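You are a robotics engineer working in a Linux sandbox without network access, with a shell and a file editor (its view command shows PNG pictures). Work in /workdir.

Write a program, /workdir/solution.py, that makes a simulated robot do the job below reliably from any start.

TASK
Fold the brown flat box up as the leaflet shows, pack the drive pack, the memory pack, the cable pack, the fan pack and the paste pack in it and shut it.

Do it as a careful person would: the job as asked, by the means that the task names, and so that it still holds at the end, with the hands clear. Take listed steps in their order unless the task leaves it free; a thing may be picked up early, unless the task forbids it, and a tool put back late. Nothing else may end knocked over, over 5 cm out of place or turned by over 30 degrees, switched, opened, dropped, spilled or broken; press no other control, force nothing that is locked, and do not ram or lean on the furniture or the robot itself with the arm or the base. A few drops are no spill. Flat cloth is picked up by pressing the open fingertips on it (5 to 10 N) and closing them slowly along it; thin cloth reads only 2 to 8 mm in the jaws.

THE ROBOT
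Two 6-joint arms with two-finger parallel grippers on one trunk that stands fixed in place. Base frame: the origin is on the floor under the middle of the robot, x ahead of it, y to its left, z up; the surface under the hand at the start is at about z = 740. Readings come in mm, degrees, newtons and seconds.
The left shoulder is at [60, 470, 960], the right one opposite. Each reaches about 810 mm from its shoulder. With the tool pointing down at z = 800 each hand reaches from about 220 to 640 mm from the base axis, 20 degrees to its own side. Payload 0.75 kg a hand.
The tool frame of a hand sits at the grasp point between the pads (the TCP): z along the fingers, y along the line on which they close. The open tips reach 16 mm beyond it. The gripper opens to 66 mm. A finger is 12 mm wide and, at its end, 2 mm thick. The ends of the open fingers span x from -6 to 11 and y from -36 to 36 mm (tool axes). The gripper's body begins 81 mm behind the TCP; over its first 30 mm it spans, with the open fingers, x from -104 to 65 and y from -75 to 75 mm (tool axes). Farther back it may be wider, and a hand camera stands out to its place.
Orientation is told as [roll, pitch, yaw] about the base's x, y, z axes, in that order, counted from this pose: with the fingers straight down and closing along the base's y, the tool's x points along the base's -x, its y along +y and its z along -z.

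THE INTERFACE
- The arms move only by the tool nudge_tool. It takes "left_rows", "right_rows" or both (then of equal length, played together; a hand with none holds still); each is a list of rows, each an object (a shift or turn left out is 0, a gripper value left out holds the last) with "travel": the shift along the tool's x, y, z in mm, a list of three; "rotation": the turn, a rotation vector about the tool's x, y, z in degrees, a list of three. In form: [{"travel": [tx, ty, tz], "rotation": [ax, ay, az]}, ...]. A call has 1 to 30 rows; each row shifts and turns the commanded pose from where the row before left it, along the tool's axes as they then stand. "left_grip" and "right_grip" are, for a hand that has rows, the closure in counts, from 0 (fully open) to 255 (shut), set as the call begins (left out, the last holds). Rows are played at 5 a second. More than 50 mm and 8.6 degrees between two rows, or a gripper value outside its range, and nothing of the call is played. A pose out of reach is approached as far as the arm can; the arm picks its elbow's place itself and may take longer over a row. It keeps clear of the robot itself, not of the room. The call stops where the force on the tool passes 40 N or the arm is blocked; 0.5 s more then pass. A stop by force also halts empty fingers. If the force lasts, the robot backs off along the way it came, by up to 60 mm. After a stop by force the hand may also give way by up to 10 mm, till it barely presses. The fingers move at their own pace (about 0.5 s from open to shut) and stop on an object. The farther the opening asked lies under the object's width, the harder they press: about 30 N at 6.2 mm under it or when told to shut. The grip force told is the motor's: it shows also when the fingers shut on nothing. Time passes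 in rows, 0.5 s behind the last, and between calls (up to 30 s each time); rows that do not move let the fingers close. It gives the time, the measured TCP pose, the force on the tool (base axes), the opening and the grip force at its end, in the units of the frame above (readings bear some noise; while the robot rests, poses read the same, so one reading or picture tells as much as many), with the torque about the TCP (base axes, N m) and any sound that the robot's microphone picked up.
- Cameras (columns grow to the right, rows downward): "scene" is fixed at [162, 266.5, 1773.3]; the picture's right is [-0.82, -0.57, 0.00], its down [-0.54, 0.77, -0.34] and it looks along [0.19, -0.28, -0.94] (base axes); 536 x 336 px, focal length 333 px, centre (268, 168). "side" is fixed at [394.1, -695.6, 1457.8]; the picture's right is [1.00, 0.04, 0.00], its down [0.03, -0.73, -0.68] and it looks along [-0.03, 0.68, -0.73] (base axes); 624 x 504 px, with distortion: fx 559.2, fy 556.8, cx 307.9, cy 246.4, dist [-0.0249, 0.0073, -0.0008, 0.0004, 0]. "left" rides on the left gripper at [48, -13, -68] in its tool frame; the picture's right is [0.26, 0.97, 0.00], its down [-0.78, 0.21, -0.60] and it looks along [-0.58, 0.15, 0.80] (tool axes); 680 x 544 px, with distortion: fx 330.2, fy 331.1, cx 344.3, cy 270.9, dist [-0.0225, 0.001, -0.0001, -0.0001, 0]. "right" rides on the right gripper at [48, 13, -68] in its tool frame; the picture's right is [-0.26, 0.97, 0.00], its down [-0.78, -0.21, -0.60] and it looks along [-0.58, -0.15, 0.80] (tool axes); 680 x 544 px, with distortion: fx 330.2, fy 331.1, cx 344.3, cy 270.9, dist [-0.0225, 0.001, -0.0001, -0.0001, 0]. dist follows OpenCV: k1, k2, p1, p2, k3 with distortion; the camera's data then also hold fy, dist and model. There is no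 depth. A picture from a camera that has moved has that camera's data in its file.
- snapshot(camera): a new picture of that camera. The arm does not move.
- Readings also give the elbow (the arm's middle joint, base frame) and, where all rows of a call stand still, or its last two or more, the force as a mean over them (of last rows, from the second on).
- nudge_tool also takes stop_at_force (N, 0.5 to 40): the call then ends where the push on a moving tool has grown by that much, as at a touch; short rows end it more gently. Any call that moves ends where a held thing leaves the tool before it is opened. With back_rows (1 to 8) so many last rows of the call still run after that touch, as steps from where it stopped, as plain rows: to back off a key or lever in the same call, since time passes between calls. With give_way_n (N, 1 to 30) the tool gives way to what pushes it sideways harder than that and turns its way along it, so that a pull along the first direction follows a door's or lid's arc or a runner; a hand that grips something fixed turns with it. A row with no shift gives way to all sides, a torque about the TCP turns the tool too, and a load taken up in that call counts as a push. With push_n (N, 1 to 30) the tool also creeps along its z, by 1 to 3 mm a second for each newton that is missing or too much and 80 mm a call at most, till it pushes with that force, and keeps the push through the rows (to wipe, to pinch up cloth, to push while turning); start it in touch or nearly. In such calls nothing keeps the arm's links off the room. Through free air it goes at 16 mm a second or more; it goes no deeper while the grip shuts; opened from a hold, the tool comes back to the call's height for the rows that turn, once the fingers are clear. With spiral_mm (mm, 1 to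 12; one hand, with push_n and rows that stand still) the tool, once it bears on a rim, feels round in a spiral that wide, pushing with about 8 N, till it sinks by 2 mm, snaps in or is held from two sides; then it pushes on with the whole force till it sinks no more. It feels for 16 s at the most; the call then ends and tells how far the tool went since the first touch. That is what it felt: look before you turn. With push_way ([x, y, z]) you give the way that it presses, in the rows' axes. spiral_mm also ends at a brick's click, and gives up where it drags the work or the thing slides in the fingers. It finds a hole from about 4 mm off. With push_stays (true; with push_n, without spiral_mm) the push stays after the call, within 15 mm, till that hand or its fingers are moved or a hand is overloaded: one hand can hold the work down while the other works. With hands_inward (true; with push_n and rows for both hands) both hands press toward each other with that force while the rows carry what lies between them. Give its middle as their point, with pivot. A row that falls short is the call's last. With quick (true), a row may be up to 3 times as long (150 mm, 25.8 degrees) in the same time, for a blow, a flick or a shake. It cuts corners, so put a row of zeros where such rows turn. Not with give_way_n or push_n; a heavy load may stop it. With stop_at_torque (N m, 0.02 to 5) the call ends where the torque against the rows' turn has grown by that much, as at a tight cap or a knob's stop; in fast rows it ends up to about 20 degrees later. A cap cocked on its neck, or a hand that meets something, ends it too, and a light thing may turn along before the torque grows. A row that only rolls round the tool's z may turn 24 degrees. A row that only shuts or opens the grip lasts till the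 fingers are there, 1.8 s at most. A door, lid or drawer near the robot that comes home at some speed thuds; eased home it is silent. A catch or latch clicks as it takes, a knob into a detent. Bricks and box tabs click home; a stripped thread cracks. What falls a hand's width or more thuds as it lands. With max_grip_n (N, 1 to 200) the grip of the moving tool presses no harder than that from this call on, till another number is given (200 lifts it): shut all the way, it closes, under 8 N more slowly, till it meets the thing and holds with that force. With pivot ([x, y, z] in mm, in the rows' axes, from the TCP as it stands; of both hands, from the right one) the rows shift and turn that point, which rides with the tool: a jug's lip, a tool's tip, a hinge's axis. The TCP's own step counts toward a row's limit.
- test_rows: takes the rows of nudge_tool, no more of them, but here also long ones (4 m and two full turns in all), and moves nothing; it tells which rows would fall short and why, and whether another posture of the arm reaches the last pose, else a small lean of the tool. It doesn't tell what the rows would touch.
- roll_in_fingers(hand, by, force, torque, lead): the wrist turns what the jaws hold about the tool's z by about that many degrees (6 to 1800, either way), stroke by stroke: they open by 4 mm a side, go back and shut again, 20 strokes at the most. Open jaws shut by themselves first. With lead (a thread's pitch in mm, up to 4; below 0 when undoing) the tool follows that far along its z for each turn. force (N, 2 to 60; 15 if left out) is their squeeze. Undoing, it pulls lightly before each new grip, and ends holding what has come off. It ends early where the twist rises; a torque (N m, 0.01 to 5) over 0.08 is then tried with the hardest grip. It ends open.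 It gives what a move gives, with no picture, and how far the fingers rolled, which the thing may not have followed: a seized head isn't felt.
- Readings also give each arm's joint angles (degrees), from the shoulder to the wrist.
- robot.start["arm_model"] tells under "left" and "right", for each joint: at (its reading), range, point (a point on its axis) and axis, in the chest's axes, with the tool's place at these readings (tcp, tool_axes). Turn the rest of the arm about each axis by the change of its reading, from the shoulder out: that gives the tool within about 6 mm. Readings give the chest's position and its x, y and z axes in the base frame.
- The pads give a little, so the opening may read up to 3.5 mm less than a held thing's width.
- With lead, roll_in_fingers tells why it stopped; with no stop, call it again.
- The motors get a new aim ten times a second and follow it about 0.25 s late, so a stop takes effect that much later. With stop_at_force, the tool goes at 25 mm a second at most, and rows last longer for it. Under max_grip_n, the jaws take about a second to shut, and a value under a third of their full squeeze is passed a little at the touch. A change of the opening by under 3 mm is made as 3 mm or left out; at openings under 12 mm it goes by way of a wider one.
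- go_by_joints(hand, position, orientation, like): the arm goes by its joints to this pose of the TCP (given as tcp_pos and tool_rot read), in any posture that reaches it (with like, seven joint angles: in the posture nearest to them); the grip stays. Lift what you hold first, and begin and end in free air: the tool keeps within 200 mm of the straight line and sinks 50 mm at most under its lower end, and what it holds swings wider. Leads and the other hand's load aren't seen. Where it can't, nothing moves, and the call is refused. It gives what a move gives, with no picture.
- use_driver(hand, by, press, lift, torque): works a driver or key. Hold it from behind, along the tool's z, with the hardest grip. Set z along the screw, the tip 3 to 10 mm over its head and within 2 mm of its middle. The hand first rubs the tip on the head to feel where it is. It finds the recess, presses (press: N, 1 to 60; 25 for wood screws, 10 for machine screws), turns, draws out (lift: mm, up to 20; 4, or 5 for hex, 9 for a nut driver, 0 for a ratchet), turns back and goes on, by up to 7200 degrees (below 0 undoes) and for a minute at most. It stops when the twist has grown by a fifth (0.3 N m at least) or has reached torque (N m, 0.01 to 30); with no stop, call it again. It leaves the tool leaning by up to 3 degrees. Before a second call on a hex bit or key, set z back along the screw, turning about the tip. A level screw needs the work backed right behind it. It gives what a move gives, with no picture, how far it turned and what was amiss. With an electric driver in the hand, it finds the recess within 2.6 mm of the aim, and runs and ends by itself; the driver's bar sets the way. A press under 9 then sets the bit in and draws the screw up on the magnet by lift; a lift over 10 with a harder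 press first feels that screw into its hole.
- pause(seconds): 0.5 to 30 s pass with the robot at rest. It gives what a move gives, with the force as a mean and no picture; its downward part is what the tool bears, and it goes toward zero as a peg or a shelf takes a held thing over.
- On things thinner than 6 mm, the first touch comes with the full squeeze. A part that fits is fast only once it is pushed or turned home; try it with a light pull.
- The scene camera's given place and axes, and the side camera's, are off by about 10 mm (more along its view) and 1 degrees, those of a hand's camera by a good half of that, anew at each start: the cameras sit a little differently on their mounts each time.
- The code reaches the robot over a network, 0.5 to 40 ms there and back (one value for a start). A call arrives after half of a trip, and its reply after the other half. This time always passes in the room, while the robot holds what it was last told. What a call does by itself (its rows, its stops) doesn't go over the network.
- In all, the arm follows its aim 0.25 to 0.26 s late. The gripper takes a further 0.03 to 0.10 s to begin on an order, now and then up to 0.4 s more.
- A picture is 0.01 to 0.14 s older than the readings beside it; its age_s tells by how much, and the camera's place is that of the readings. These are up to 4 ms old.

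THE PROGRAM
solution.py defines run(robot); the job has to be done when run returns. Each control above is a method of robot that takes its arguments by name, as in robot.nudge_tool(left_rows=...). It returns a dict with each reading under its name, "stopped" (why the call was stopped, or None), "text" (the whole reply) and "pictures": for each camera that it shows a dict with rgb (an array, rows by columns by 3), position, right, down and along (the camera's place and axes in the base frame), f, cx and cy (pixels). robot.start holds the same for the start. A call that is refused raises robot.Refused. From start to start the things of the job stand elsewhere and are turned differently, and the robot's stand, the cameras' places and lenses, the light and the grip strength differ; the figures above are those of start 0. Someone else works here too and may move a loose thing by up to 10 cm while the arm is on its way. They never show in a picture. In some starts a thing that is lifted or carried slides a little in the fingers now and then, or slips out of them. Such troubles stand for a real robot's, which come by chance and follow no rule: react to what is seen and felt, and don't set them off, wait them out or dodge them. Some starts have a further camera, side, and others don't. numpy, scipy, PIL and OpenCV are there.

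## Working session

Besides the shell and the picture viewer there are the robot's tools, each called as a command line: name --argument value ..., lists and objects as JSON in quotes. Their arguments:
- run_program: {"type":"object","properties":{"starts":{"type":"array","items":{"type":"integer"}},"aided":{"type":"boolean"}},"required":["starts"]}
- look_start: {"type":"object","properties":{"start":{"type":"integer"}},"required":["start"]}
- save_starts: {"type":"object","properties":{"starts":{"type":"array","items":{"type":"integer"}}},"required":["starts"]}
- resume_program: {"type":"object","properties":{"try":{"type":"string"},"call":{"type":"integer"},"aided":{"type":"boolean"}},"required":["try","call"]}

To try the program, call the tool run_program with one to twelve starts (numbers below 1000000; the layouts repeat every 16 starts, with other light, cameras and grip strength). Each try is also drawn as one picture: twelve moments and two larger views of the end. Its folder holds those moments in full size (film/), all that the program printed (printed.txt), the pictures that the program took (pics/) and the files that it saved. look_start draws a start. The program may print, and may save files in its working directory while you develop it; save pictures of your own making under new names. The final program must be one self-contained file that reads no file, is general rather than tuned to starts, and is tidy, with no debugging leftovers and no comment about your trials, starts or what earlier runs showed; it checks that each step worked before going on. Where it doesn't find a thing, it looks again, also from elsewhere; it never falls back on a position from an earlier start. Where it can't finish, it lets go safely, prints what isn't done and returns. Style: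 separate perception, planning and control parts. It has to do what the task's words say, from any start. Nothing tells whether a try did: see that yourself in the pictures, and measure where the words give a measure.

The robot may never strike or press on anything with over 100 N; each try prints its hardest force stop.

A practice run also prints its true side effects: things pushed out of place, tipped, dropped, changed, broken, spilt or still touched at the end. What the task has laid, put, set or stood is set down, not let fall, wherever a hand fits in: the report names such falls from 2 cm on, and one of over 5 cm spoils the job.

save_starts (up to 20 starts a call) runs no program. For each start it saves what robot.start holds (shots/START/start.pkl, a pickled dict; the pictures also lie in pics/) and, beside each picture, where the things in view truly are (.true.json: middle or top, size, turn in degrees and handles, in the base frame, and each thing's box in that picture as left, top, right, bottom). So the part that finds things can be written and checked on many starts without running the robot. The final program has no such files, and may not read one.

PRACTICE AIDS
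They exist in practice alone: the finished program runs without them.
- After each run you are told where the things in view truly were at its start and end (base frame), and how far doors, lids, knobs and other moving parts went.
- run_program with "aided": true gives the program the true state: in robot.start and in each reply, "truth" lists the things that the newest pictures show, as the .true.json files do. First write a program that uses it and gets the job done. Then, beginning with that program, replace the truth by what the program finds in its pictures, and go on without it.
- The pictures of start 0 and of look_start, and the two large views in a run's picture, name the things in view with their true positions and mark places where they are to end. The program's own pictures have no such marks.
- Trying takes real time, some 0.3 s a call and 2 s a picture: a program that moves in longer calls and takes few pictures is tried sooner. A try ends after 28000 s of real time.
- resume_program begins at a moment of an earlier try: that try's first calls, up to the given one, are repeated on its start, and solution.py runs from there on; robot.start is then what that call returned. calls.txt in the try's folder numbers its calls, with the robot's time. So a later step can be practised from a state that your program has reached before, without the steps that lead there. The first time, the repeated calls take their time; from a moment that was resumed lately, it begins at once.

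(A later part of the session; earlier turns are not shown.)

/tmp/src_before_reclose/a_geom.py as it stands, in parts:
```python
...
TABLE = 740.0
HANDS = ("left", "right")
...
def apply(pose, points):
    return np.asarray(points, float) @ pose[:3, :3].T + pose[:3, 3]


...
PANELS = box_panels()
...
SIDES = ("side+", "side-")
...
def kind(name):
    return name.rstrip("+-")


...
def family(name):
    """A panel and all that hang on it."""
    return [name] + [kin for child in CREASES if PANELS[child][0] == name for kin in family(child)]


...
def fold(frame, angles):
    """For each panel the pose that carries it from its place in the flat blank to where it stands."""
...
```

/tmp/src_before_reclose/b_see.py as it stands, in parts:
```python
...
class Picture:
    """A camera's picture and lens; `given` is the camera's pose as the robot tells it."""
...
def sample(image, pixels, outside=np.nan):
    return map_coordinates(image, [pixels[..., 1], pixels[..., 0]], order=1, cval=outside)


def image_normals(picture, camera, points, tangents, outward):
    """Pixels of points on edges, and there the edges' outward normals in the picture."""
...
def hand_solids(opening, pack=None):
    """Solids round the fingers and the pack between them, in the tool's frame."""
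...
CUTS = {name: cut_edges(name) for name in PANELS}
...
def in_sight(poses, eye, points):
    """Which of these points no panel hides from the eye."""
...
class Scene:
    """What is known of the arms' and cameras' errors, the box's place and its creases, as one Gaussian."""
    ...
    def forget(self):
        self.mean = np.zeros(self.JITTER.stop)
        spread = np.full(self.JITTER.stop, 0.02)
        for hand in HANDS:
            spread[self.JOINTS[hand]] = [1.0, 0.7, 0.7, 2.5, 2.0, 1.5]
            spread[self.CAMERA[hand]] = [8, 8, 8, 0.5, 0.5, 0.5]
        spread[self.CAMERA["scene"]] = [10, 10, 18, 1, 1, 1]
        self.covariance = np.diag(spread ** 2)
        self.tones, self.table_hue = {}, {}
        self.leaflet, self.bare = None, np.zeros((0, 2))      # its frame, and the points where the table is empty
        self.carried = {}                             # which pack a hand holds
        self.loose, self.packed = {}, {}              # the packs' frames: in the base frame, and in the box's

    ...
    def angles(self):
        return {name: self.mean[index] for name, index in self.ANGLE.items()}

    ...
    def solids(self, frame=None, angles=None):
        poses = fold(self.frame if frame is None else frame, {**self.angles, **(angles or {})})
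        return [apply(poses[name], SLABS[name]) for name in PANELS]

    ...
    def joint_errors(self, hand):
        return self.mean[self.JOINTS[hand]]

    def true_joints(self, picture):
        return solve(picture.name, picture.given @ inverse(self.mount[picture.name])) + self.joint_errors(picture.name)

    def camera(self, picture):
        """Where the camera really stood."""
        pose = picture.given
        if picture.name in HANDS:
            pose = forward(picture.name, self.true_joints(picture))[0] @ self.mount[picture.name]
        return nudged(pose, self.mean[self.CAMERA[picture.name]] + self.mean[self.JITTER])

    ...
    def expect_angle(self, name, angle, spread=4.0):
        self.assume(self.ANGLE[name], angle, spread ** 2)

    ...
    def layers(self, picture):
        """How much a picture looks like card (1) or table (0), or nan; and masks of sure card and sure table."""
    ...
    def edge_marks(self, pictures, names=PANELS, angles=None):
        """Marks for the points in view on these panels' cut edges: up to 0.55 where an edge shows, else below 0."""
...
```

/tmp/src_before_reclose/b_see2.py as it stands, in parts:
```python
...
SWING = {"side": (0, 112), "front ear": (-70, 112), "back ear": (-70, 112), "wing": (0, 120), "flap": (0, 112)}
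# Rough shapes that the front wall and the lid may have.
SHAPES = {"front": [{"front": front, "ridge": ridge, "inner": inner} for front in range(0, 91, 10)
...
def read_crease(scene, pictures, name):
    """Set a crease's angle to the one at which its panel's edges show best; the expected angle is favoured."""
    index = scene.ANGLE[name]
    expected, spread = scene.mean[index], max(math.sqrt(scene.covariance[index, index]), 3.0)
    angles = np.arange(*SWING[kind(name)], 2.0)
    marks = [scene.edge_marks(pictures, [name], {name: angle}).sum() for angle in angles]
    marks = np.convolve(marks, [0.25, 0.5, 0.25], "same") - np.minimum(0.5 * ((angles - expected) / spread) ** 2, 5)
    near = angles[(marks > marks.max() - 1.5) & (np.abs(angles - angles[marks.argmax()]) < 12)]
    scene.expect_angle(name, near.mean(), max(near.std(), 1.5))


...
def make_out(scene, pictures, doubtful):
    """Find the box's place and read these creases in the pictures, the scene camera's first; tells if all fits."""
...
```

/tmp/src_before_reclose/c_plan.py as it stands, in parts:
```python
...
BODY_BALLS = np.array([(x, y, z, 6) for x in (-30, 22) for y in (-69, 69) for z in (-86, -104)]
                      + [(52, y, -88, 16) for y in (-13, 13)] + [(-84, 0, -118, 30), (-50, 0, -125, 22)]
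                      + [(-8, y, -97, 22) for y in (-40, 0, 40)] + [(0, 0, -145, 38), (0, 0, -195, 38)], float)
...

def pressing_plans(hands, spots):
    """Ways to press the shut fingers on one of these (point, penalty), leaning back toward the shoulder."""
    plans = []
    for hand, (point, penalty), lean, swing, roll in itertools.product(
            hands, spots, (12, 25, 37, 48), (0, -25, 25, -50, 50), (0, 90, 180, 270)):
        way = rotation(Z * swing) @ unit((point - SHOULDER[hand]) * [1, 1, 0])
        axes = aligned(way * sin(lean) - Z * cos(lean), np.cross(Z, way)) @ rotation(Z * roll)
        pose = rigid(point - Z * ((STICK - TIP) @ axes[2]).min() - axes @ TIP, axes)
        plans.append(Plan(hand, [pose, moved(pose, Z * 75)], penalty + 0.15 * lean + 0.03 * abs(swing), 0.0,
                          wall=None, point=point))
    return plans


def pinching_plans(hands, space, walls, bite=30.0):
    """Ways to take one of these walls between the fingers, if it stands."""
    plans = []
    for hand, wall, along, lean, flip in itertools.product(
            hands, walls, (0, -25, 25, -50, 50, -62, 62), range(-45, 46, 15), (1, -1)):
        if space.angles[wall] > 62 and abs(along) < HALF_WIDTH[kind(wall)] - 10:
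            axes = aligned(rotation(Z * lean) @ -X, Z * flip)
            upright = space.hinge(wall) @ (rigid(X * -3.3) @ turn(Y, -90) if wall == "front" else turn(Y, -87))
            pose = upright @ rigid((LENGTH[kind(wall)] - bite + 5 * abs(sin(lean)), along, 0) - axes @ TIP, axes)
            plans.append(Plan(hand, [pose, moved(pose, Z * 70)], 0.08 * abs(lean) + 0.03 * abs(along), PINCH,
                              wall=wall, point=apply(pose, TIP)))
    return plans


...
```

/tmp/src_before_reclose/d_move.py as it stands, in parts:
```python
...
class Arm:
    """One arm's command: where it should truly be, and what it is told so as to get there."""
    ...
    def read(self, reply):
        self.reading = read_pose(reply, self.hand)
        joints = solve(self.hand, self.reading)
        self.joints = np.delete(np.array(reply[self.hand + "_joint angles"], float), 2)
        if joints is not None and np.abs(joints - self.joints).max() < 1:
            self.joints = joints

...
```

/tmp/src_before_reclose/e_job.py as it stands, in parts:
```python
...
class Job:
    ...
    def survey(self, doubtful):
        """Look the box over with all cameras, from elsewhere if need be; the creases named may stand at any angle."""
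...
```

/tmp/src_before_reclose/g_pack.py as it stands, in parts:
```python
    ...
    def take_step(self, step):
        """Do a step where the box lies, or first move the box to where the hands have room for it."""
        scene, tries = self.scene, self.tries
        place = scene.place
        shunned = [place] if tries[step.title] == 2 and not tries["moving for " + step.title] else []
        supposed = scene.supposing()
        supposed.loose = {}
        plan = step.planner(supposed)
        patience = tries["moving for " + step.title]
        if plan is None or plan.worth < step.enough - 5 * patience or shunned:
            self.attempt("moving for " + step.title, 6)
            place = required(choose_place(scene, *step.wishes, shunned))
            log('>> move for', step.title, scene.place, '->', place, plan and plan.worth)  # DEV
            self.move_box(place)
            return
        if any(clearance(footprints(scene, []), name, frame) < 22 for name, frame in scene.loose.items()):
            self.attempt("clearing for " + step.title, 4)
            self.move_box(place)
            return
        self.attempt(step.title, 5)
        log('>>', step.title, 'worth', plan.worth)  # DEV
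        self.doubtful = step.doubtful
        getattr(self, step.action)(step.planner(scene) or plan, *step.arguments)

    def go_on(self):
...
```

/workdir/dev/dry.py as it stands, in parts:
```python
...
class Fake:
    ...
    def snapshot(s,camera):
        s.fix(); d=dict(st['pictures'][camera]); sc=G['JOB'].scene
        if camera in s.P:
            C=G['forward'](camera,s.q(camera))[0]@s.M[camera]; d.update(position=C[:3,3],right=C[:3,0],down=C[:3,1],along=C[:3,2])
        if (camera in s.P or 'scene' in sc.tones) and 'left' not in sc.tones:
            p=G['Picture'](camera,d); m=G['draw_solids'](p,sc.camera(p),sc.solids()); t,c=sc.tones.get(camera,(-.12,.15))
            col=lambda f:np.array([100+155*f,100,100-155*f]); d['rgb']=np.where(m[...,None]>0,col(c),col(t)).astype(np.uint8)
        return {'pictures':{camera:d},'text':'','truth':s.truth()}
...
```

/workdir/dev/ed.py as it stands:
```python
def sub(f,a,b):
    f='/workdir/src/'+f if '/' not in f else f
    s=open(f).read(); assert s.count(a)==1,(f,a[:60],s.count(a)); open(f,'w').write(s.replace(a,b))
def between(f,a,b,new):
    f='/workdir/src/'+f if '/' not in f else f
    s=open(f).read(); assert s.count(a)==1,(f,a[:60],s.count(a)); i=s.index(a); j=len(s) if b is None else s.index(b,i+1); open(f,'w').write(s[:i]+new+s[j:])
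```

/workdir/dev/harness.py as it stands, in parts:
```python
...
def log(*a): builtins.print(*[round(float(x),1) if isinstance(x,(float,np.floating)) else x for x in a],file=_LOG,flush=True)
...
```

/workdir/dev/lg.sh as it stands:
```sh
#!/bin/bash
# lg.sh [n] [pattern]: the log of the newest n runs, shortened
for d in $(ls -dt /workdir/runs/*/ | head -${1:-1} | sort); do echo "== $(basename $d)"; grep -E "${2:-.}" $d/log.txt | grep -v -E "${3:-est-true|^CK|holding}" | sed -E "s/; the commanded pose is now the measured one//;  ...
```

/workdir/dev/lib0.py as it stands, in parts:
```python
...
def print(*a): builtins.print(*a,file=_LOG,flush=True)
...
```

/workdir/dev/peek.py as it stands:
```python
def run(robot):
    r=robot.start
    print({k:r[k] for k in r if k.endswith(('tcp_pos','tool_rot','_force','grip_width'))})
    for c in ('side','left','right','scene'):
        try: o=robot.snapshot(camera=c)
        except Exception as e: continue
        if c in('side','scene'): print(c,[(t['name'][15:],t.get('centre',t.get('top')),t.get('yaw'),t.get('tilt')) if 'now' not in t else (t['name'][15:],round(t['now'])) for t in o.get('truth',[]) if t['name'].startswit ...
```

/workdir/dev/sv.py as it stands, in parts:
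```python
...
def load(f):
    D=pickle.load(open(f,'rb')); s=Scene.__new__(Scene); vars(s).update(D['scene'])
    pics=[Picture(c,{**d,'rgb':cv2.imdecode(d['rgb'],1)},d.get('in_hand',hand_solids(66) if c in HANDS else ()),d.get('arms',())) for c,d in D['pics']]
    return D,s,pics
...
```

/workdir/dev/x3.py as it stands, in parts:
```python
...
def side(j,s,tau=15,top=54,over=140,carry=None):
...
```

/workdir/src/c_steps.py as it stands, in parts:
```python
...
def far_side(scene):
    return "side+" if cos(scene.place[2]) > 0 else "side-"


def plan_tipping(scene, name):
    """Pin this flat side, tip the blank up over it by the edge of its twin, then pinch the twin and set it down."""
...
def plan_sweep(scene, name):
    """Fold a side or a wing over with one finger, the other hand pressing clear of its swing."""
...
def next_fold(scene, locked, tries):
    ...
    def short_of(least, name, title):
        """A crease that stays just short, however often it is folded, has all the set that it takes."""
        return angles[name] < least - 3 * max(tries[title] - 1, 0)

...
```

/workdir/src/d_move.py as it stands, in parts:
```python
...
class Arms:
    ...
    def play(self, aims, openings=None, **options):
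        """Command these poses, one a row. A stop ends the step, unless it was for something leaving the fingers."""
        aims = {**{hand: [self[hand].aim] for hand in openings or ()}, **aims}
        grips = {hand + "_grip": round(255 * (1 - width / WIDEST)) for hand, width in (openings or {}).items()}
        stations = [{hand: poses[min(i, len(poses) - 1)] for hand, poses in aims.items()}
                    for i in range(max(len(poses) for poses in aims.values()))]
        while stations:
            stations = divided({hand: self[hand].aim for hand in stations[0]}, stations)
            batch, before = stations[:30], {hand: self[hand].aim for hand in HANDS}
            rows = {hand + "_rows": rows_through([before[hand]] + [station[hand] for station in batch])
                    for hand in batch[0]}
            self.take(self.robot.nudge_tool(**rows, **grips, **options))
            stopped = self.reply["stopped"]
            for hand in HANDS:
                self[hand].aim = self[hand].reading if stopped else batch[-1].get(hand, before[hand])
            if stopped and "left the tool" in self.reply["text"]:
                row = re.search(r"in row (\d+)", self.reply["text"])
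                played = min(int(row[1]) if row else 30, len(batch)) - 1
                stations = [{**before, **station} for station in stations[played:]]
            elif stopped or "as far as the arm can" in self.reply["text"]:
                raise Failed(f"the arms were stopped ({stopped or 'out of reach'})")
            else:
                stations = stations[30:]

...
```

run_program --starts '[208]' --aided true

```text
start 208: the program ran to its end; ended at 391 s after 242 calls; force stops 0; side effects: none; picture: runs/074_start208/film.png
truly, at the start (base frame, mm): brown flat box middle [399.0, -46.0, 741.0], turned 10.0 degrees; drive pack middle [545.0, 363.0, 748.0], turned 126.0 degrees; brown flat box inside top [399.0, -44.0, 743.0], turned 10.0 degrees; memory pack middle [636.0, 197.0, 748.0], turned 166.0 degrees; cable pack middle [371.0, -332.0, 749.0], turned -174.0 degrees; fan pack middle [598.0, -342.0, 749.0], turned 22.0 degrees; paste pack middle [362.0, 427.0, 749.0], turned -118.0 degrees; brown flat box lid middle [362.0, 172.0, 741.0], turned to 0.0 degrees (shut 90.0, open 0.0); brown flat box right lid wing middle [477.0, 195.0, 741.0], turned to 0.0 degrees (shut 90.0, open 0.0); brown flat box lid flap middle [344.0, 274.0, 741.0], turned to 0.0 degrees (shut 90.0, open 0.0); brown flat box back wall middle [380.0, 66.0, 741.0], turned to -0.0 degrees (shut 90.0, open 0.0); brown flat box left lid wing middle [245.0, 156.0, 741.0], turned to 0.0 degrees (shut 90.0, open 0.0); brown flat box right back ear middle [506.0, 87.0, 741.0], turned to 0.0 degrees (shut 90.0, open 0.0); brown flat box left back ear middle [254.0, 44.0, 741.0], turned to 0.0 degrees (shut 90.0, open 0.0); brown flat box left side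 middle [273.0, -67.0, 741.0], turned to 0.0 degrees (shut 90.0, open 0.0); brown flat box right side middle [525.0, -24.0, 741.0], turned to 0.0 degrees (shut 90.0, open 0.0)
truly, at the end (base frame, mm): brown flat box middle [426.0, -47.0, 741.0], turned 6.0 degrees; drive pack middle [545.0, 363.0, 748.0], turned 126.0 degrees; brown flat box inside top [426.0, -46.0, 743.0], turned 6.0 degrees; memory pack middle [636.0, 197.0, 748.0], turned 166.0 degrees; cable pack middle [421.0, -403.0, 749.0], turned -79.0 degrees; fan pack middle [598.0, -342.0, 749.0], turned 22.0 degrees; paste pack middle [362.0, 427.0, 749.0], turned -118.0 degrees; brown flat box left front ear middle [362.0, -139.0, 770.0], turned to 86.4 degrees (shut 90.0, open 0.0); brown flat box left back ear middle [345.0, 24.0, 770.0], turned to 97.0 degrees (shut 90.0, open 0.0); brown flat box left lid wing middle [286.0, 164.0, 742.0], turned to 0.1 degrees (shut 90.0, open 0.0); brown flat box lid middle [404.0, 173.0, 742.0], turned to -1.4 degrees (shut 90.0, open 0.0); brown flat box left side middle [324.0, -58.0, 768.0], turned to 86.6 degrees (shut 90.0, open 0.0); brown flat box back wall middle [415.0, 65.0, 742.0], turned to 1.2 degrees (shut 90.0, open 0.0); brown flat box wall top middle [441.0, -190.0, 742.0], turned to -0.0 degrees (shut 90.0, open 0.0); brown flat box front wall middle [438.0, -160.0, 742.0], turned to 0.1 degrees (shut 90.0, open 0.0); brown flat box inner wall middle [444.0, -219.0, 742.0], turned to -0.0 degrees (shut 90.0, open 0.0)
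truly, parts that move: brown flat box lid turns from 90 (shut) to 0 (open) degrees: 0 at the start, -1.5 to 6.3 on the way, -1.4 at the end; brown flat box right lid wing turns from 90 (shut) to 0 (open) degrees: 0 at the start, 0 to 7.1 on the way, 1.3 at the end; brown flat box lid flap turns from 90 (shut) to 0 (open) degrees: 0 at the start, 0 to 0.1 on the way, 0.1 at the end; brown flat box back wall turns from 90 (shut) to 0 (open) degrees: -0 at the start, -0 to 15 on the way, 1.2 at the end; brown flat box left lid wing turns from 90 (shut) to 0 (open) degrees: 0 at the start, 0 to 0.1 on the way, 0.1 at the end; brown flat box right back ear turns from 90 (shut) to 0 (open) degrees: 0 at the start, -52.4 to 167.4 on the way, 97.9 at the end; brown flat box left back ear turns from 90 (shut) to 0 (open) degrees: 0 at the start, -58 to 165.7 on the way, 97 at the end; brown flat box left side turns from 90 (shut) to 0 (open) degrees: 0 at the start, 0 to 154.7 on the way, 86.6 at the end
```

```bash
cd /workdir && W=190 dev/lg.sh 1 'SURVEY|>>|NOFIT|FAIL|hold' ; cat dev/ts.py | cut -c1-220 | head -40; ls runs/06[0-6]*/d_*survey.pkl | wc -l; nproc
```

```text
== 074_start208
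>> move for bending the sides [394.6 -43.2 10.8] -> [436. -45. 21.] -22.7
[56] t=102 SURVEY [435 -45 18] e [-5. 4.3 1. ] mf 0.000 m 0.35/762 
>> bending the sides worth 15.4
right room 20.0 pen 12.4 hold None 18.9 7.0
[88] t=154 SURVEY [438 -48 18] e [-2.8 2.7 1.1] mf 0.000 m 0.36/763 side+=22 fe+=-1 be+=-1 side-=46(47) fe-=0(-0) be-=1(-0)
>> raising side+ worth 7.7
left room 15.2 pen 11.2 hold None 20.0 7.8
[112] t=195 SURVEY [438 -48 18] e [-3.1 3.2 1.4] mf 0.017 m 0.31/719 side+=90 fe+=-30 be+=-27(-27)
>> raising side- worth 16.1
right room 20.0 pen 0.0 hold None 20.0 17.9
[135] t=235 SURVEY [439 -48 18] e [-3.4 3.7 1.3] mf 0.028 m 0.26/647 side-=92(90) fe-=-29(-29) be-=-29(-29)
>> move for folding front ear+ [438.6 -48.3 18.3] -> [418. -45. 7.] 8.9
[149] t=252 SURVEY [417 -44 7] e [-3.6 3.2 1. ] mf 0.021 m 0.30/626 
>> folding front ear+ worth 28.7
right room 20.0 pen 6.2 hold side+ 20.0 5.1
[173] t=284 SURVEY [416 -42 6] e [-3.3 3. 1.2] mf 0.006 m 0.32/563 fe+=85
>> folding front ear- worth 31.1
right room 20.0 pen 6.2 hold side- 20.0 2.7
[198] t=323 SURVEY [417 -44 6] e [-3. 2.8 1.4] mf 0.004 m 0.33/550 fe-=85(86)
>> folding back ear+ worth 25.0
left room 19.3 pen 7.2 hold side+ 17.3 4.3
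[219] t=354 SURVEY [419 -44 7] e [-3.7 3. 0.7] mf 0.001 m 0.33/570 be+=92
>> folding back ear- worth 21.6
left room 12.7 pen 7.2 hold side- 20.0 3.1
[242] t=391 SURVEY [423 -44 7] e [-3.1 3.1 0.8] mf 0.000 m 0.35/595 be-=92(97)
"""ts.py pattern [plain|move|lie]: make_out on recorded surveys; prints the doubtful cases"""
exec(open('/workdir/dev/sv.py').read())
from multiprocessing import Pool
cv2.setNumThreads(1); mode=sys.argv[2] if len(sys.argv)>2 else 'plain'
def one(f):
    D,s,p=load(f); p=sorted(p,key=lambda q:q.name!='scene'); pl=D['place']; dbt=list(D['doubtful'] or ()); rng=np.random.default_rng(int(f[-15:-11]))
    if pl is None: return ''
    T={**s.angles,**D['angles']}
    if 'ridge' in dbt: dbt=[] if D['locked'] else ['front','front ear+','front ear-']
    if 'lid' in dbt: dbt=['back']
    if mode=='move': a=rng.uniform(0,360); r=rng.uniform(20,100); s.expect_place(pl+[r*cos(a),r*sin(a),rng.uniform(-35,35)])
    if mode=='lie':
        make_out(s,p,dbt); T={**s.angles,**D['angles']}; dbt=[]
        c=[(n,v) for n,v in (('side+',88),('side-',88),('front ear+',90),('front ear-',90),('back ear+',90),('back ear-',90),('wing+',92),('wing-',92),('flap',58)) if T[n]<v-25 and (('ear' not in n) or T[PANELS[n][0]]>70
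        if T['front']<20 and T['back ear-']>70: c=[('front',0)]
        if T['wing-']>80 and T['back']<60: c=[('back',0)]
        if not c: return ''
        n,v=c[0]
        if n=='front': dbt=['front','front ear+','front ear-']; [s.expect_angle(k,a,1.5) for k,a in LOCKED.items()]
        elif n=='back': dbt=['back']; [s.expect_angle(k,a,3) for k,a in SHUT.items()]
        else: dbt=[n]; s.expect_angle(n,v,6)
    ok=make_out(s,p,dbt); A=s.angles
    e=np.r_[s.place[:2]-pl[:2],wrap(s.place[2]-pl[2])]; ref=T if mode=='lie' else D['angles']
    bad=[n for n in CREASES if abs(A[n]-ref.get(n,A[n]))>(18 if n in('ridge','inner','flap') else 6.5)]
    m=s.edge_marks(p).mean()
    if ok and not bad and np.abs(e*[1,1,3]).max()<6.9 and m>.2: return 'ok'
    return '%s %s ok%d mf%.3f m%.2f e%s %s '%(f.split('/')[-2].replace('start','s'),f[-15:-11],ok,s.misfit(p),m,np.round(e).astype(int),dbt[:1])+' '.join('%s=%.0f(%.0f)'%(n.replace('front ear','fe').replace('back ear','b
if __name__=='__main__':
    R=list(Pool(2).imap(one,sorted(glob.glob('/workdir/runs/%s/d_*survey.pkl'%sys.argv[1]))))
    print('\n'.join(r for r in R if r not in('','ok'))); print(mode,'ok',R.count('ok'),'of',len(R)-R.count(''))
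857
2
```

```bash
cd /workdir && cut -c1-250 dev/sv.py | head -20; sed -n '/^class Picture/,/^def /p' src/b_see.py | head -40; cat > dev/rp.py <<'E'
"""rebuild pictures of a final-file run for offline reading"""
exec(open('/workdir/dev/sv.py').read())
import json
def rebuilt(s,run,n):
    raw={}
    for k,c in enumerate(('scene','left','right')):
        b='/workdir/runs/%s/pics/%03d_%s'%(run,n+k,c); d=json.load(open(b+'.json')); d['rgb']=cv2.imread(b+'.png')[:,:,::-1].copy(); raw[c]=d
    ih=hand_solids(66,None); sol={}
    for h in HANDS:
        a=Arm(h,s); a.joints=s.true_joints(Picture(h,raw[h]))-s.joint_errors(h); sol[h]=a.solids(ih)
    return [Picture(c,raw[c],ih if c in HANDS else (),[x for h in HANDS if h!=c for x in sol[h]]) for c in raw]
E
cat > /tmp/t.py <<'E'
exec(open('/workdir/dev/rp.py').read())
D,s,p=load('/workdir/runs/074_start208/d_0088_survey.pkl')
P=rebuilt(s,'071_start208',105); print(make_out(s,P,SIDES),s.place,{k:round(v) for k,v in s.angles.items() if abs(v)>2})
for n,name in ((133,'side+'),(157,'side-')):
    s.expect_angle(name,86,6)
    for e in family(name)[1:]: s.expect_angle(e,-18,12)
    P=rebuilt(s,'071_start208',n); print(make_out(s,P,[name]),s.place,{k:round(v) for k,v in s.angles.items() if abs(v)>2})
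    for pic in P: print(pic.name,[(a,round(s.edge_marks([pic],['back ear+'],{'back ear+':a}).sum())) for a in range(-46,112,8)])
E
python3 /tmp/t.py
```

```text
exec(open('/workdir/dev/pl.py').read())
def load(f):
    D=pickle.load(open(f,'rb')); s=Scene.__new__(Scene); vars(s).update(D['scene'])
    pics=[Picture(c,{**d,'rgb':cv2.imdecode(d['rgb'],1)},d.get('in_hand',hand_solids(66) if c in HANDS else ()),d.get('arms',())) for c,d in D['pics']]
    return D,s,pics
def overlay(s,p,others=(),w=640,crop=False):
    im=(255*(np.clip(p.rgb[...,::-1],0,255)/255)**.7).astype(np.uint8).copy(); k=1; o=np.zeros(2)
    if p.name=='scene' or crop:
        px=p.project(s.camera(p),np.vstack(s.solids())); lo=np.clip(px.min(0)-15,0,p.size-20).astype(int); hi=np.clip(px.max(0)+15,lo+20,p.size).astype(int)
        im=im[lo[1]:hi[1],lo[0]:hi[0]]; o=lo
    k=min(w/im.shape[1],w*.8/im.shape[0]); im=cv2.resize(im,None,fx=k,fy=k,interpolation=cv2.INTER_CUBIC)
    for t,col in [(s,(0,255,255))]+[(x,(255,0,255)) for x in others]:
        cam=t.camera(p)
        for n,pose in t.panels.items():
            pts=apply(pose,EDGES[n][0]+Z*1.5); ok=(pts-cam[:3,3])@cam[:3,2]>30
            for x in ((p.project(cam,pts[ok])-o+.5)*k-.5).astype(int): cv2.circle(im,tuple(map(int,x)),1 if w>500 else 0,col,-1)
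    out=np.zeros((int(w*.8),w,3),np.uint8); out[:im.shape[0],:im.shape[1]]=im[:out.shape[0],:w]; return out
def sheet(ims,f,cols=3):
    ims=ims+[ims[0]*0]*(-len(ims)%cols); cv2.imwrite(f,np.vstack([np.hstack(ims[i:i+cols]) for i in range(0,len(ims),cols)]))
class Picture:
    """A camera's picture and lens; `given` is the camera's pose as the robot tells it."""

    def __init__(self, name, data, in_hand=(), arms=()):
        self.name = name
        self.in_hand, self.arms = in_hand, arms       # solids in the view: in the tool's frame, and in the base's
        self.layers = None
        self.rgb = cv2.GaussianBlur(np.asarray(data["rgb"], np.float32), (0, 0), 0.8)
        axes = np.column_stack([data["right"], data["down"], data["along"]])
        self.given = rigid(data["position"], Rotation.from_matrix(axes).as_matrix())
        self.focal = np.array([data["f"], data.get("fy", data["f"])], float)
        self.centre = np.array([data["cx"], data["cy"]], float)
        self.radial = (0.0, 0.0) if data.get("dist") is None else data["dist"][:2]
        self.size = np.array(self.rgb.shape[1::-1])
        self.warmth = (self.rgb[..., 0] - self.rgb[..., 2]) / (self.rgb.sum(2) + 10)
        self.brightness = self.rgb.max(2)
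        self.hue = np.log((self.rgb[..., ::2] + 4) / (self.rgb[..., 1:2] + 4))

    def project(self, camera, points):
        """Pixels of points in space; points behind or far beside the camera land outside the picture."""
        seen = (np.asarray(points, float) - camera[:3, 3]) @ camera[:3, :3]
        flat = seen[..., :2] / np.maximum(seen[..., 2:], 1.0)
        square = np.minimum((flat ** 2).sum(-1, keepdims=True), 3.0)
        return flat * (1 + self.radial[0] * square + self.radial[1] * square ** 2) * self.focal + self.centre

    def holds(self, pixels, margin=0):
        return ((pixels >= margin) & (pixels <= self.size - 1 - margin)).all(-1)


def sample(image, pixels, outside=np.nan):
True [440. -45.  19.] {'side+': 22, 'side-': 46}
True [440. -44.  19.] {'side+': 90, 'front ear+': 7, 'back ear+': 86, 'side-': 46}
scene [(-46, -16), (-38, -15), (-30, -14), (-22, -13), (-14, -10), (-6, 0), (2, 6), (10, 4), (18, 4), (26, 0), (34, 1), (42, -1), (50, 0), (58, 0), (66, -3), (74, -1), (82, 5), (90, 5), (98, 1), (106, -1)]
left [(-46, -6), (-38, -3), (-30, 8), (-22, 9), (-14, -5), (-6, -7), (2, -2), (10, -3), (18, -4), (26, -3), (34, 2), (42, 0), (50, -2), (58, -5), (66, -4), (74, -3), (82, 3), (90, 1), (98, -3), (106, -5)]
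right [(-46, 0), (-38, 2), (-30, 8), (-22, 8), (-14, -9), (-6, -4), (2, -2), (10, -1), (18, -2), (26, -1), (34, 1), (42, -1), (50, -3), (58, -4), (66, -5), (74, 1), (82, 1), (90, 2), (98, -1), (106, -1)]
True [441. -46.  20.] {'side+': 90, 'front ear+': 7, 'back ear+': 86, 'side-': 93, 'front ear-': 4, 'back ear-': -32}
scene [(-46, -14), (-38, -13), (-30, -12), (-22, -11), (-14, -8), (-6, 0), (2, 5), (10, 2), (18, 1), (26, 0), (34, -1), (42, -3), (50, 0), (58, 0), (66, -2), (74, 1), (82, 5), (90, 4), (98, 1), (106, -2)]
left [(-46, -4), (-38, -2), (-30, 6), (-22, 9), (-14, -4), (-6, -7), (2, -2), (10, -3), (18, -3), (26, -3), (34, 2), (42, 0), (50, -3), (58, -4), (66, -3), (74, 2), (82, 2), (90, -1), (98, -4), (106, -6)]
right [(-46, 0), (-38, 1), (-30, 8), (-22, 9), (-14, -10), (-6, -4), (2, -1), (10, -1), (18, -1), (26, -2), (34, -1), (42, -1), (50, -4), (58, -5), (66, -4), (74, 2), (82, 1), (90, 0), (98, -3), (106, -2)]
```

```bash
cd /workdir && rm -rf /tmp/src_v1 && cp -r src /tmp/src_v1 && grep -n 'CUTS =' -B14 -A2 src/b_see.py | cut -c1-150; cat > dev/te.py <<'E'
"""ear/wing reading margins without prior, for variants of edge_marks"""
exec(open('/workdir/dev/sv.py').read())
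from multiprocessing import Pool
cv2.setNumThreads(1)
def parts(self,pictures,name,angle):
    poses=fold(self.frame,{**self.angles,name:angle}); out=[]
    points=apply(poses[name],CUTS[name][0]); ways=CUTS[name][1]@poses[name][:3,:3].T
    for picture in pictures:
        camera,(_,card,table)=self.camera(picture),self.layers(picture)
        pixels,normals=image_normals(picture,camera,points,ways,ways)
        pace,weight=(0.6,0.5) if picture.name=="scene" else (1.5,1.0)
        across=pixels[:,None]+pace*np.arange(-3,4)[:,None]*normals[:,None]
        blue,brown=sample(table,across,0),sample(card,across,0)
        known=((blue+brown)[:,[0,-1]]>0.5).all(1)&in_sight(poses,camera[:3,3],points)
        shade,warmth=np.log(sample(picture.brightness,across,0)+8),sample(picture.warmth,across,0)
        step=(np.abs(shade[:,3:-1]-shade[:,1:-3])*(brown.max(1,keepdims=True)>0.5)+2*np.abs(warmth[:,3:-1]-warmth[:,1:-3])).max(1)
        m=weight*(np.clip((step-0.04)/0.12,0,1)-0.45-(blue.min(1)>0.5))[known]
        v=points.mean(0)-camera[:3,3]; wd=50*picture.focal[0]*abs(v@poses[name][:3,2])/(v@v)
        nob=(brown.max(1)<=0.5)[known]
        out.append((m.sum(),np.maximum(m,0).sum(),m[~nob].sum()+np.maximum(m[nob],0).sum(),wd))
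    return out
def one(f):
    D,s,p=load(f); p=sorted(p,key=lambda q:q.name!='scene'); dbt=list(D['doubtful'] or ())
    if D['place'] is None or len(p)!=3 or D['locked'] or max(s.angles[n] for n in SIDES)<70 or 'front' in dbt: return []
    if not make_out(s,p,dbt): return []
    R=[]
    for n,t in D['angles'].items():
        if 'ear' in n and s.angles[PANELS[n][0]]>70: R.append((f,n,t,np.array([parts(s,p,n,a) for a in range(-70,112,3)])))
    return R
if __name__=='__main__':
    R=[x for r in Pool(2).imap(one,sorted(glob.glob('/workdir/runs/06[0-6]*/d_*survey.pkl')+glob.glob('/workdir/runs/074*/d_*survey.pkl'))) for x in r]
    pickle.dump(R,open('/tmp/ears.pkl','wb')); print(len(R))
E
time python3 dev/te.py
```

```text
148-        _, point, way, _ = PANELS[hinged]
149-        free &= np.abs((points[:, :2] - point) @ way) > 1
150-    return points[free] + Z * CARD / 2, ways[free]
151-
152-
153-def borders(name):
154-    """Six rows (a, b, c), with a u + b v + c below zero all over the panel."""
155-    corners = SLABS[name][:len(SLABS[name]) // 2]
156-    outward = unit(np.cross(np.roll(corners, -1, 0) - corners, Z))
157-    return np.resize(np.column_stack([outward[:, :2], -(outward * corners).sum(1)]), (6, 3))
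158-
159-
160-EDGES = {name: panel_samples(name) for name in PANELS}
161-SURFACE = {name: panel_surface(name) for name in PANELS}
162:CUTS = {name: cut_edges(name) for name in PANELS}
163-BORDERS = np.array([borders(name) for name in PANELS])
164-
604
real	3m40.749s
user	7m6.739s
sys	0m5.307s
```

```bash
cd /workdir && cat > /tmp/t2.py <<'E'
import pickle,numpy as np
R=pickle.load(open('/tmp/ears.pkl','rb')); A=np.arange(-70,112,3)
def ev(tag,fn):
    M=[];E=[]
    for f,n,t,X in R:
        m=fn(X); M.append(m[abs(A-t)<8].max()-m[abs(A-t)>18].max()); E.append(A[m.argmax()]-t)
    M=np.array(M);E=np.abs(E); print('%-22s wrong %d <3: %d <6: %d  p1 %.1f p5 %.1f med %.1f  err>6: %d'%(tag,(M<0).sum(),(M<3).sum(),(M<6).sum(),*np.percentile(M,[1,5,50]),(E>6).sum())); return M
ev('old',lambda X:X[:,:,0].sum(1))
ev('no scene',lambda X:X[:,1:,0].sum(1))
for w in(.3,.5): ev('scene*%.1f'%w,lambda X:X[:,1:,0].sum(1)+w*X[:,0,0])
for k in (1,2):
  for th in (3,5,8):
    for w in (1,.5):
        M=ev('var%d th%d w%.1f'%(k,th,w),lambda X:(np.where(X[:,:,3]<th,X[:,:,k],X[:,:,0])*[w,1,1]).sum(1))
for c in (2,4,6,10): M=ev('clip %d'%c,lambda X:np.maximum(X[:,:,0],[-c,-99,-99]).sum(1))
M=ev('x',lambda X:np.where(X[:,:,3]<5,X[:,:,2],X[:,:,0]).sum(1))
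for i in np.argsort(M)[:10]: f,n,t,X=R[i]; m=np.where(X[:,:,3]<5,X[:,:,2],X[:,:,0]); print(f[14:-11],n,round(t),A[m.sum(1).argmax()],round(M[i],1),m[abs(A-t).argmin()].round())
E
python3 /tmp/t2.py
```

```text
old                    wrong 32 <3: 72 <6: 110  p1 -5.6 p5 -0.1 med 12.4  err>6: 42
no scene               wrong 15 <3: 55 <6: 101  p1 -0.9 p5 1.4 med 11.9  err>6: 24
scene*0.3              wrong 10 <3: 55 <6: 104  p1 -1.0 p5 1.6 med 12.0  err>6: 18
scene*0.5              wrong 20 <3: 58 <6: 110  p1 -1.5 p5 1.2 med 12.0  err>6: 28
var1 th3 w1.0          wrong 15 <3: 52 <6: 102  p1 -0.7 p5 1.3 med 11.6  err>6: 25
var1 th3 w0.5          wrong 11 <3: 56 <6: 113  p1 -0.9 p5 1.7 med 11.0  err>6: 19
var1 th5 w1.0          wrong 23 <3: 62 <6: 117  p1 -2.0 p5 0.6 med 10.7  err>6: 33
var1 th5 w0.5          wrong 22 <3: 69 <6: 129  p1 -1.7 p5 0.6 med 10.1  err>6: 31
var1 th8 w1.0          wrong 30 <3: 76 <6: 137  p1 -2.3 p5 0.1 med 10.2  err>6: 39
var1 th8 w0.5          wrong 29 <3: 80 <6: 151  p1 -1.8 p5 0.3 med 9.6  err>6: 39
var2 th3 w1.0          wrong 15 <3: 53 <6: 106  p1 -1.0 p5 1.1 med 11.7  err>6: 25
var2 th3 w0.5          wrong 12 <3: 54 <6: 116  p1 -0.9 p5 1.5 med 11.2  err>6: 20
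var2 th5 w1.0          wrong 21 <3: 62 <6: 110  p1 -2.0 p5 0.6 med 10.8  err>6: 29
var2 th5 w0.5          wrong 19 <3: 66 <6: 126  p1 -1.7 p5 0.6 med 10.3  err>6: 27
var2 th8 w1.0          wrong 24 <3: 71 <6: 122  p1 -2.1 p5 0.3 med 10.5  err>6: 32
var2 th8 w0.5          wrong 22 <3: 73 <6: 137  p1 -1.7 p5 0.5 med 10.1  err>6: 31
clip 2                 wrong 20 <3: 56 <6: 97  p1 -2.1 p5 1.3 med 12.4  err>6: 29
clip 4                 wrong 24 <3: 59 <6: 99  p1 -3.1 p5 0.8 med 12.4  err>6: 33
clip 6                 wrong 26 <3: 64 <6: 104  p1 -4.9 p5 0.3 med 12.5  err>6: 35
clip 10                wrong 29 <3: 70 <6: 109  p1 -5.5 p5 0.0 med 12.4  err>6: 39
x                      wrong 21 <3: 62 <6: 110  p1 -2.0 p5 0.6 med 10.8  err>6: 29
063_start45/d_0384 back ear- 97 -1 -6.5 [4. 1. 0.]
062_start30/d_0276 back ear- 96 -4 -4.5 [-1. 13.  1.]
066_start61/d_0246 back ear- -32 -4 -3.4 [1. 8. 0.]
063_start48/d_0216 back ear- -37 -4 -3.1 [0. 9. 0.]
063_start46/d_0280 back ear- 96 -4 -2.5 [-3. 11.  0.]
060_start16/d_0191 back ear- -38 -1 -2.1 [ 1. 11.  0.]
062_start35/d_0172 front ear+ 89 2 -2.0 [4. 8. 0.]
063_start48/d_0192 back ear- -37 -4 -1.8 [ 0. 10.  0.]
063_start45/d_0277 back ear- 98 2 -1.5 [1. 0. 0.]
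060_start24/d_0156 back ear- -31 -1 -1.4 [1. 6. 0.]
```

```bash
cd /workdir && python3 - <<'E'
exec(open('/workdir/dev/ed.py').read())
sub('b_see2.py','''    angles = np.arange(*SWING[kind(name)], 2.0)
    marks = [scene.edge_marks(pictures, [name], {name: angle}).sum() for angle in angles]
''','''    least, most = SWING[kind(name)]
    angles = np.arange(least, most if name in scene.worked else UNWORKED, 2.0)
    weights = [EAR_FROM_AFAR if "ear" in name and picture.name == "scene" else 1.0 for picture in pictures]
    marks = [np.dot(weights, [scene.edge_marks([picture], [name], {name: angle}).sum() for picture in pictures])
             for angle in angles]
''')
sub('b_see2.py','''# Rough shapes that the front''','''UNWORKED = 12.0                   # a crease that was never folded stands at no more than this
EAR_FROM_AFAR = 0.3               # how much the scene camera counts for an ear, which edge-on is thinner than its pixels
# Rough shapes that the front''')
sub('b_see.py','''        self.carried = {}                             # which pack a hand holds
''','''        self.worked = set()                           # the creases that a hand has set about folding
        self.carried = {}                             # which pack a hand holds
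''')
sub('g_pack.py','''        self.doubtful = step.doubtful
''','''        self.doubtful = step.doubtful
        scene.worked.update(step.doubtful)
''')
sub('c_steps.py','''        return angles[name] < least - 3 * max(tries[title] - 1, 0)''','''        return not tries[title] or angles[name] < least - 3 * (tries[title] - 1)''')
E
sed -i "s/vars(s).update(D\['scene'\])$/vars(s).update({'worked':set(CREASES),**D['scene']})/" dev/sv.py; python3 /tmp/t.py | grep True
cat > /tmp/t3.py <<'E'
exec(open('/workdir/dev/sv.py').read())
from multiprocessing import Pool
cv2.setNumThreads(1)
_pp=pressing_plans
def low(p): return (apply(p.poses[0],BODY_BALLS[:,:3])[:,2]-BODY_BALLS[:,3]).min()-TABLE
src=open('/workdir/src/c_plan.py').read(); code=src[src.index('def pressing_plans'):src.index('def pinching_plans')]
exec(code.replace('def pressing_plans','def _pp2').replace('(12, 25, 37, 48)','(12, 24, 34, 42)'))
def one(job):
    global pressing_plans
    f,title=job
    D=pickle.load(open(f,'rb')); s=Scene.__new__(Scene); vars(s).update(D[1]['scene']); s.loose={}; o=[]
    for v in (_pp,_pp2):
        pressing_plans=v
        p=plan_tipping(s,far_side(s)) if title=='sides' else plan_sweep(s,title)
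        o+=[-99,0,0] if p is None else [p.worth,low(p.hold),math.degrees(math.acos(-p.hold.poses[0][2,2]))]
    return title,o
J=[]
for d in sorted(glob.glob('/workdir/runs/06[3-6]*/')):
    ck=None
    for l in open(d+'log.txt'):
        if l.startswith('CK'): ck=l.split()[1]
        m=re.match(r'>> (?:raising|bending the) (side.|wing.) worth',l)
        if m and ck: J.append((d+'ck_%s.pkl'%ck,m[1]))
R=Pool(2).map(one,J)
for t in ('sides','side+','side-','wing+','wing-'): print(t,' '.join('%.0f/%.0f/%.0f>%.0f'%(o[0],o[1],o[2],o[3]) for k,o in R if k==t))
E
time python3 /tmp/t3.py
```

```text
True [440. -45.  19.] {'side+': 22, 'side-': 46}
True [440. -45.  19.] {'side+': 90, 'front ear+': -28, 'back ear+': -27, 'side-': 46}
True [441. -46.  20.] {'side+': 90, 'front ear+': -29, 'back ear+': -27, 'side-': 92, 'front ear-': -31, 'back ear-': -32}
sides 12/61/25>12 7/83/12>7 15/61/25>14 13/83/12>13 12/83/12>12 7/38/37>7 14/61/25>13 12/61/25>13 10/61/25>9 11/61/25>11 8/61/25>9 9/61/25>11 11/83/12>11 6/59/25>6 13/30/37>13 15/83/12>15 12/61/25>13 6/63/25>6 15/61/25>14 12/83/12>12 9/83/12>9 6/61/25>6 14/61/25>14 12/61/25>14
side+ 14/59/25>14 16/30/37>16 7/87/12>7 15/30/37>15 16/30/37>16 13/38/37>13 7/87/12>7 14/59/25>15 15/30/37>15 16/30/37>15 13/25/48>14 14/59/25>14 16/30/37>17 13/38/37>13 0/44/37>1 16/30/37>17 14/59/25>14 16/30/37>16 7/87/12>7 15/30/37>15 16/30/37>16 14/38/37>14 9/87/12>9 14/59/25>14
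side- 16/30/37>16 14/38/37>14 16/15/48>16 16/30/37>16 13/59/25>13 14/38/37>14 14/30/37>14 16/15/48>16 16/30/37>16 15/38/37>15 14/59/25>14 16/30/37>15 16/30/37>15 14/30/37>15 15/30/37>15 10/38/37>11 16/30/37>16 15/38/37>15 16/30/37>16 15/30/37>14 16/15/48>16 16/30/37>16 12/25/48>13 12/15/48>13 16/15/48>16 16/30/37>16
wing+ 14/30/37>11 14/30/37>9 14/30/37>10 12/38/37>13 9/30/37>6 16/30/37>14 14/30/37>10 11/30/37>8 13/59/25>15 14/30/37>10 12/30/37>9 10/30/37>8 11/30/37>8 13/30/37>10 13/30/37>10 14/30/37>11 13/30/37>9 14/30/37>13 13/30/37>10 16/30/37>12 16/30/37>14 14/30/37>12 12/30/37>9
wing- 14/38/37>16 14/38/37>17 15/59/25>16 14/38/37>16 10/30/37>7 11/38/37>13 13/38/37>16 12/38/37>14 15/30/37>15 14/38/37>16 12/38/37>14 14/38/37>17 14/38/37>16 14/38/37>17 13/38/37>15 14/38/37>17 14/38/37>17 14/38/37>17 13/38/37>15 12/38/37>13 14/38/37>17 13/38/37>13 14/38/37>15
real	3m27.622s
user	6m34.034s
sys	0m0.230s
```

```bash
cd /workdir && sed -i "s/'(12, 24, 34, 42)'/'(12, 25, 37)'/; s/for v in (_pp,_pp2)/for v in (_pp2,)/; s/'%.0f\/%.0f\/%.0f>%.0f'%(o\[0\],o\[1\],o\[2\],o\[3\])/'%.0f\/%.0f'%(o[0],o[1])/; s/(side.|wing.)/(side[-+])/" /tmp/t3.py && python3 /tmp/t3.py; for s in 201 206; do echo $s; grep -E 'go_by|pause' runs/071_start$s/calls.txt | tr '\n' ';'; echo; done
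```

```text
sides 
side+ 14/59 16/30 7/87 15/30 16/30 13/38 7/87 14/59 15/30 16/30 13/30 14/59 16/30 13/38 0/44 16/30 14/59 16/30 7/87 15/30 16/30 14/38 9/87 14/59
side- 16/30 14/38 16/38 16/30 13/59 14/38 14/30 16/38 16/30 15/38 14/59 16/30 16/30 14/30 15/30 10/38 16/30 15/38 16/30 15/30 16/38 16/30 12/83 12/83 16/38 16/30
wing+ 
wing- 
201
1 1.9 s go_by_joints;2 3.5 s go_by_joints;93 152.7 s pause;99 163.0 s pause;122 203.5 s pause;146 251.4 s pause;181 303.6 s pause;205 338.8 s pause;226 372.5 s pause;250 410.0 s pause;304 479.1 s go_by_joints;305 479.9 s go_by_joints;326 506.9 s pause;351 537.2 s pause;377 570.6 s pause;399 601.8 s pause;438 671.0 s pause;463 707.8 s pause;542 831.6 s go_by_joints;543 832.4 s go_by_joints;
206
1 2.1 s go_by_joints;2 3.7 s go_by_joints;106 179.1 s pause;112 189.5 s pause;136 227.9 s pause;161 271.2 s pause;197 323.1 s pause;219 360.8 s pause;243 397.0 s pause;266 431.3 s pause;345 530.5 s pause;371 563.3 s pause;397 599.2 s pause;421 631.4 s pause;460 715.2 s pause;485 750.2 s pause;558 858.9 s go_by_joints;559 859.7 s go_by_joints;
```

```bash
cd /workdir && sed -i 's/hands, spots, (12, 25, 37, 48),/hands, spots, (12, 25, 37),/' src/c_plan.py && python3 - <<'E'
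exec(open('/workdir/dev/ed.py').read())
sub('c_plan.py','''    """Ways to press the shut fingers on one of these (point, penalty), leaning back toward the shoulder."""''','''    """Ways to press the shut fingers on one of these (point, penalty), leaning back toward the shoulder.

    With more lean than this, the end of the jaws' rail would dig into the card.
    """''')
E
sed -n '532,566p' runs/071_start206/calls.txt | tr '\n' ';' | sed 's/nudge_tool/n/g;s/snapshot/S/g'; echo; grep -c snapshot <(head -552 runs/071_start206/calls.txt); ls runs/071_start206/pics/*.png | sed 's#.*/##' | grep -v '^000' | cat -n | sed -n '150,185p' | tr -s ' \t\n' ' '
```

```text
532 820.0 s n;533 820.7 s n;534 821.4 s n;535 822.1 s n;536 823.1 s n;537 825.8 s n;538 827.1 s n;539 833.1 s n;540 833.1 s S;541 833.1 s S;542 834.7 s n;543 835.5 s n;544 840.7 s n;545 841.4 s n;546 842.4 s n;547 843.1 s n;548 844.0 s n;549 846.2 s n;550 846.2 s S;551 846.3 s S;552 846.3 s S;553 851.9 s n;554 853.4 s n;555 854.1 s n;556 856.6 s n;557 858.2 s n;558 858.9 s go_by_joints;559 859.7 s go_by_joints;560 864.3 s n;561 864.3 s S;562 864.4 s S;563 864.5 s S;564 870.3 s n;565 871.6 s n;566 872.4 s n;
163
 150 526_right.png 151 535_scene.png 152 536_left.png 153 537_right.png 154 539_left.png 155 548_scene.png 156 549_left.png 157 558_left.png 158 560_left.png 159 569_scene.png 160 570_left.png 161 579_scene.png 162 580_left.png 163 581_right.png 164 590_scene.png 165 591_left.png 166 592_right.png 167 602_left.png 168 604_left.png 169 610_scene.png 170 611_left.png 171 619_left.png 172 621_scene.png 173 622_right.png 174 633_scene.png 175 634_left.png 176 635_right.png 177 637_right.png 178 646_scene.png 179 647_right.png 180 656_right.png 181 658_right.png 182 665_scene.png 183 666_right.png 184 674_right.png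 185 676_left.png 
```

```bash
cd /workdir && cat > dev/peek.py <<'E'
def run(robot):
    print(robot.start['text'][:1500])
    for c in ('side','left','right','scene'):
        try: robot.snapshot(camera=c)
        except Exception as e: continue
E
cp dev/peek.py solution.py
```

```text
(no output)
```

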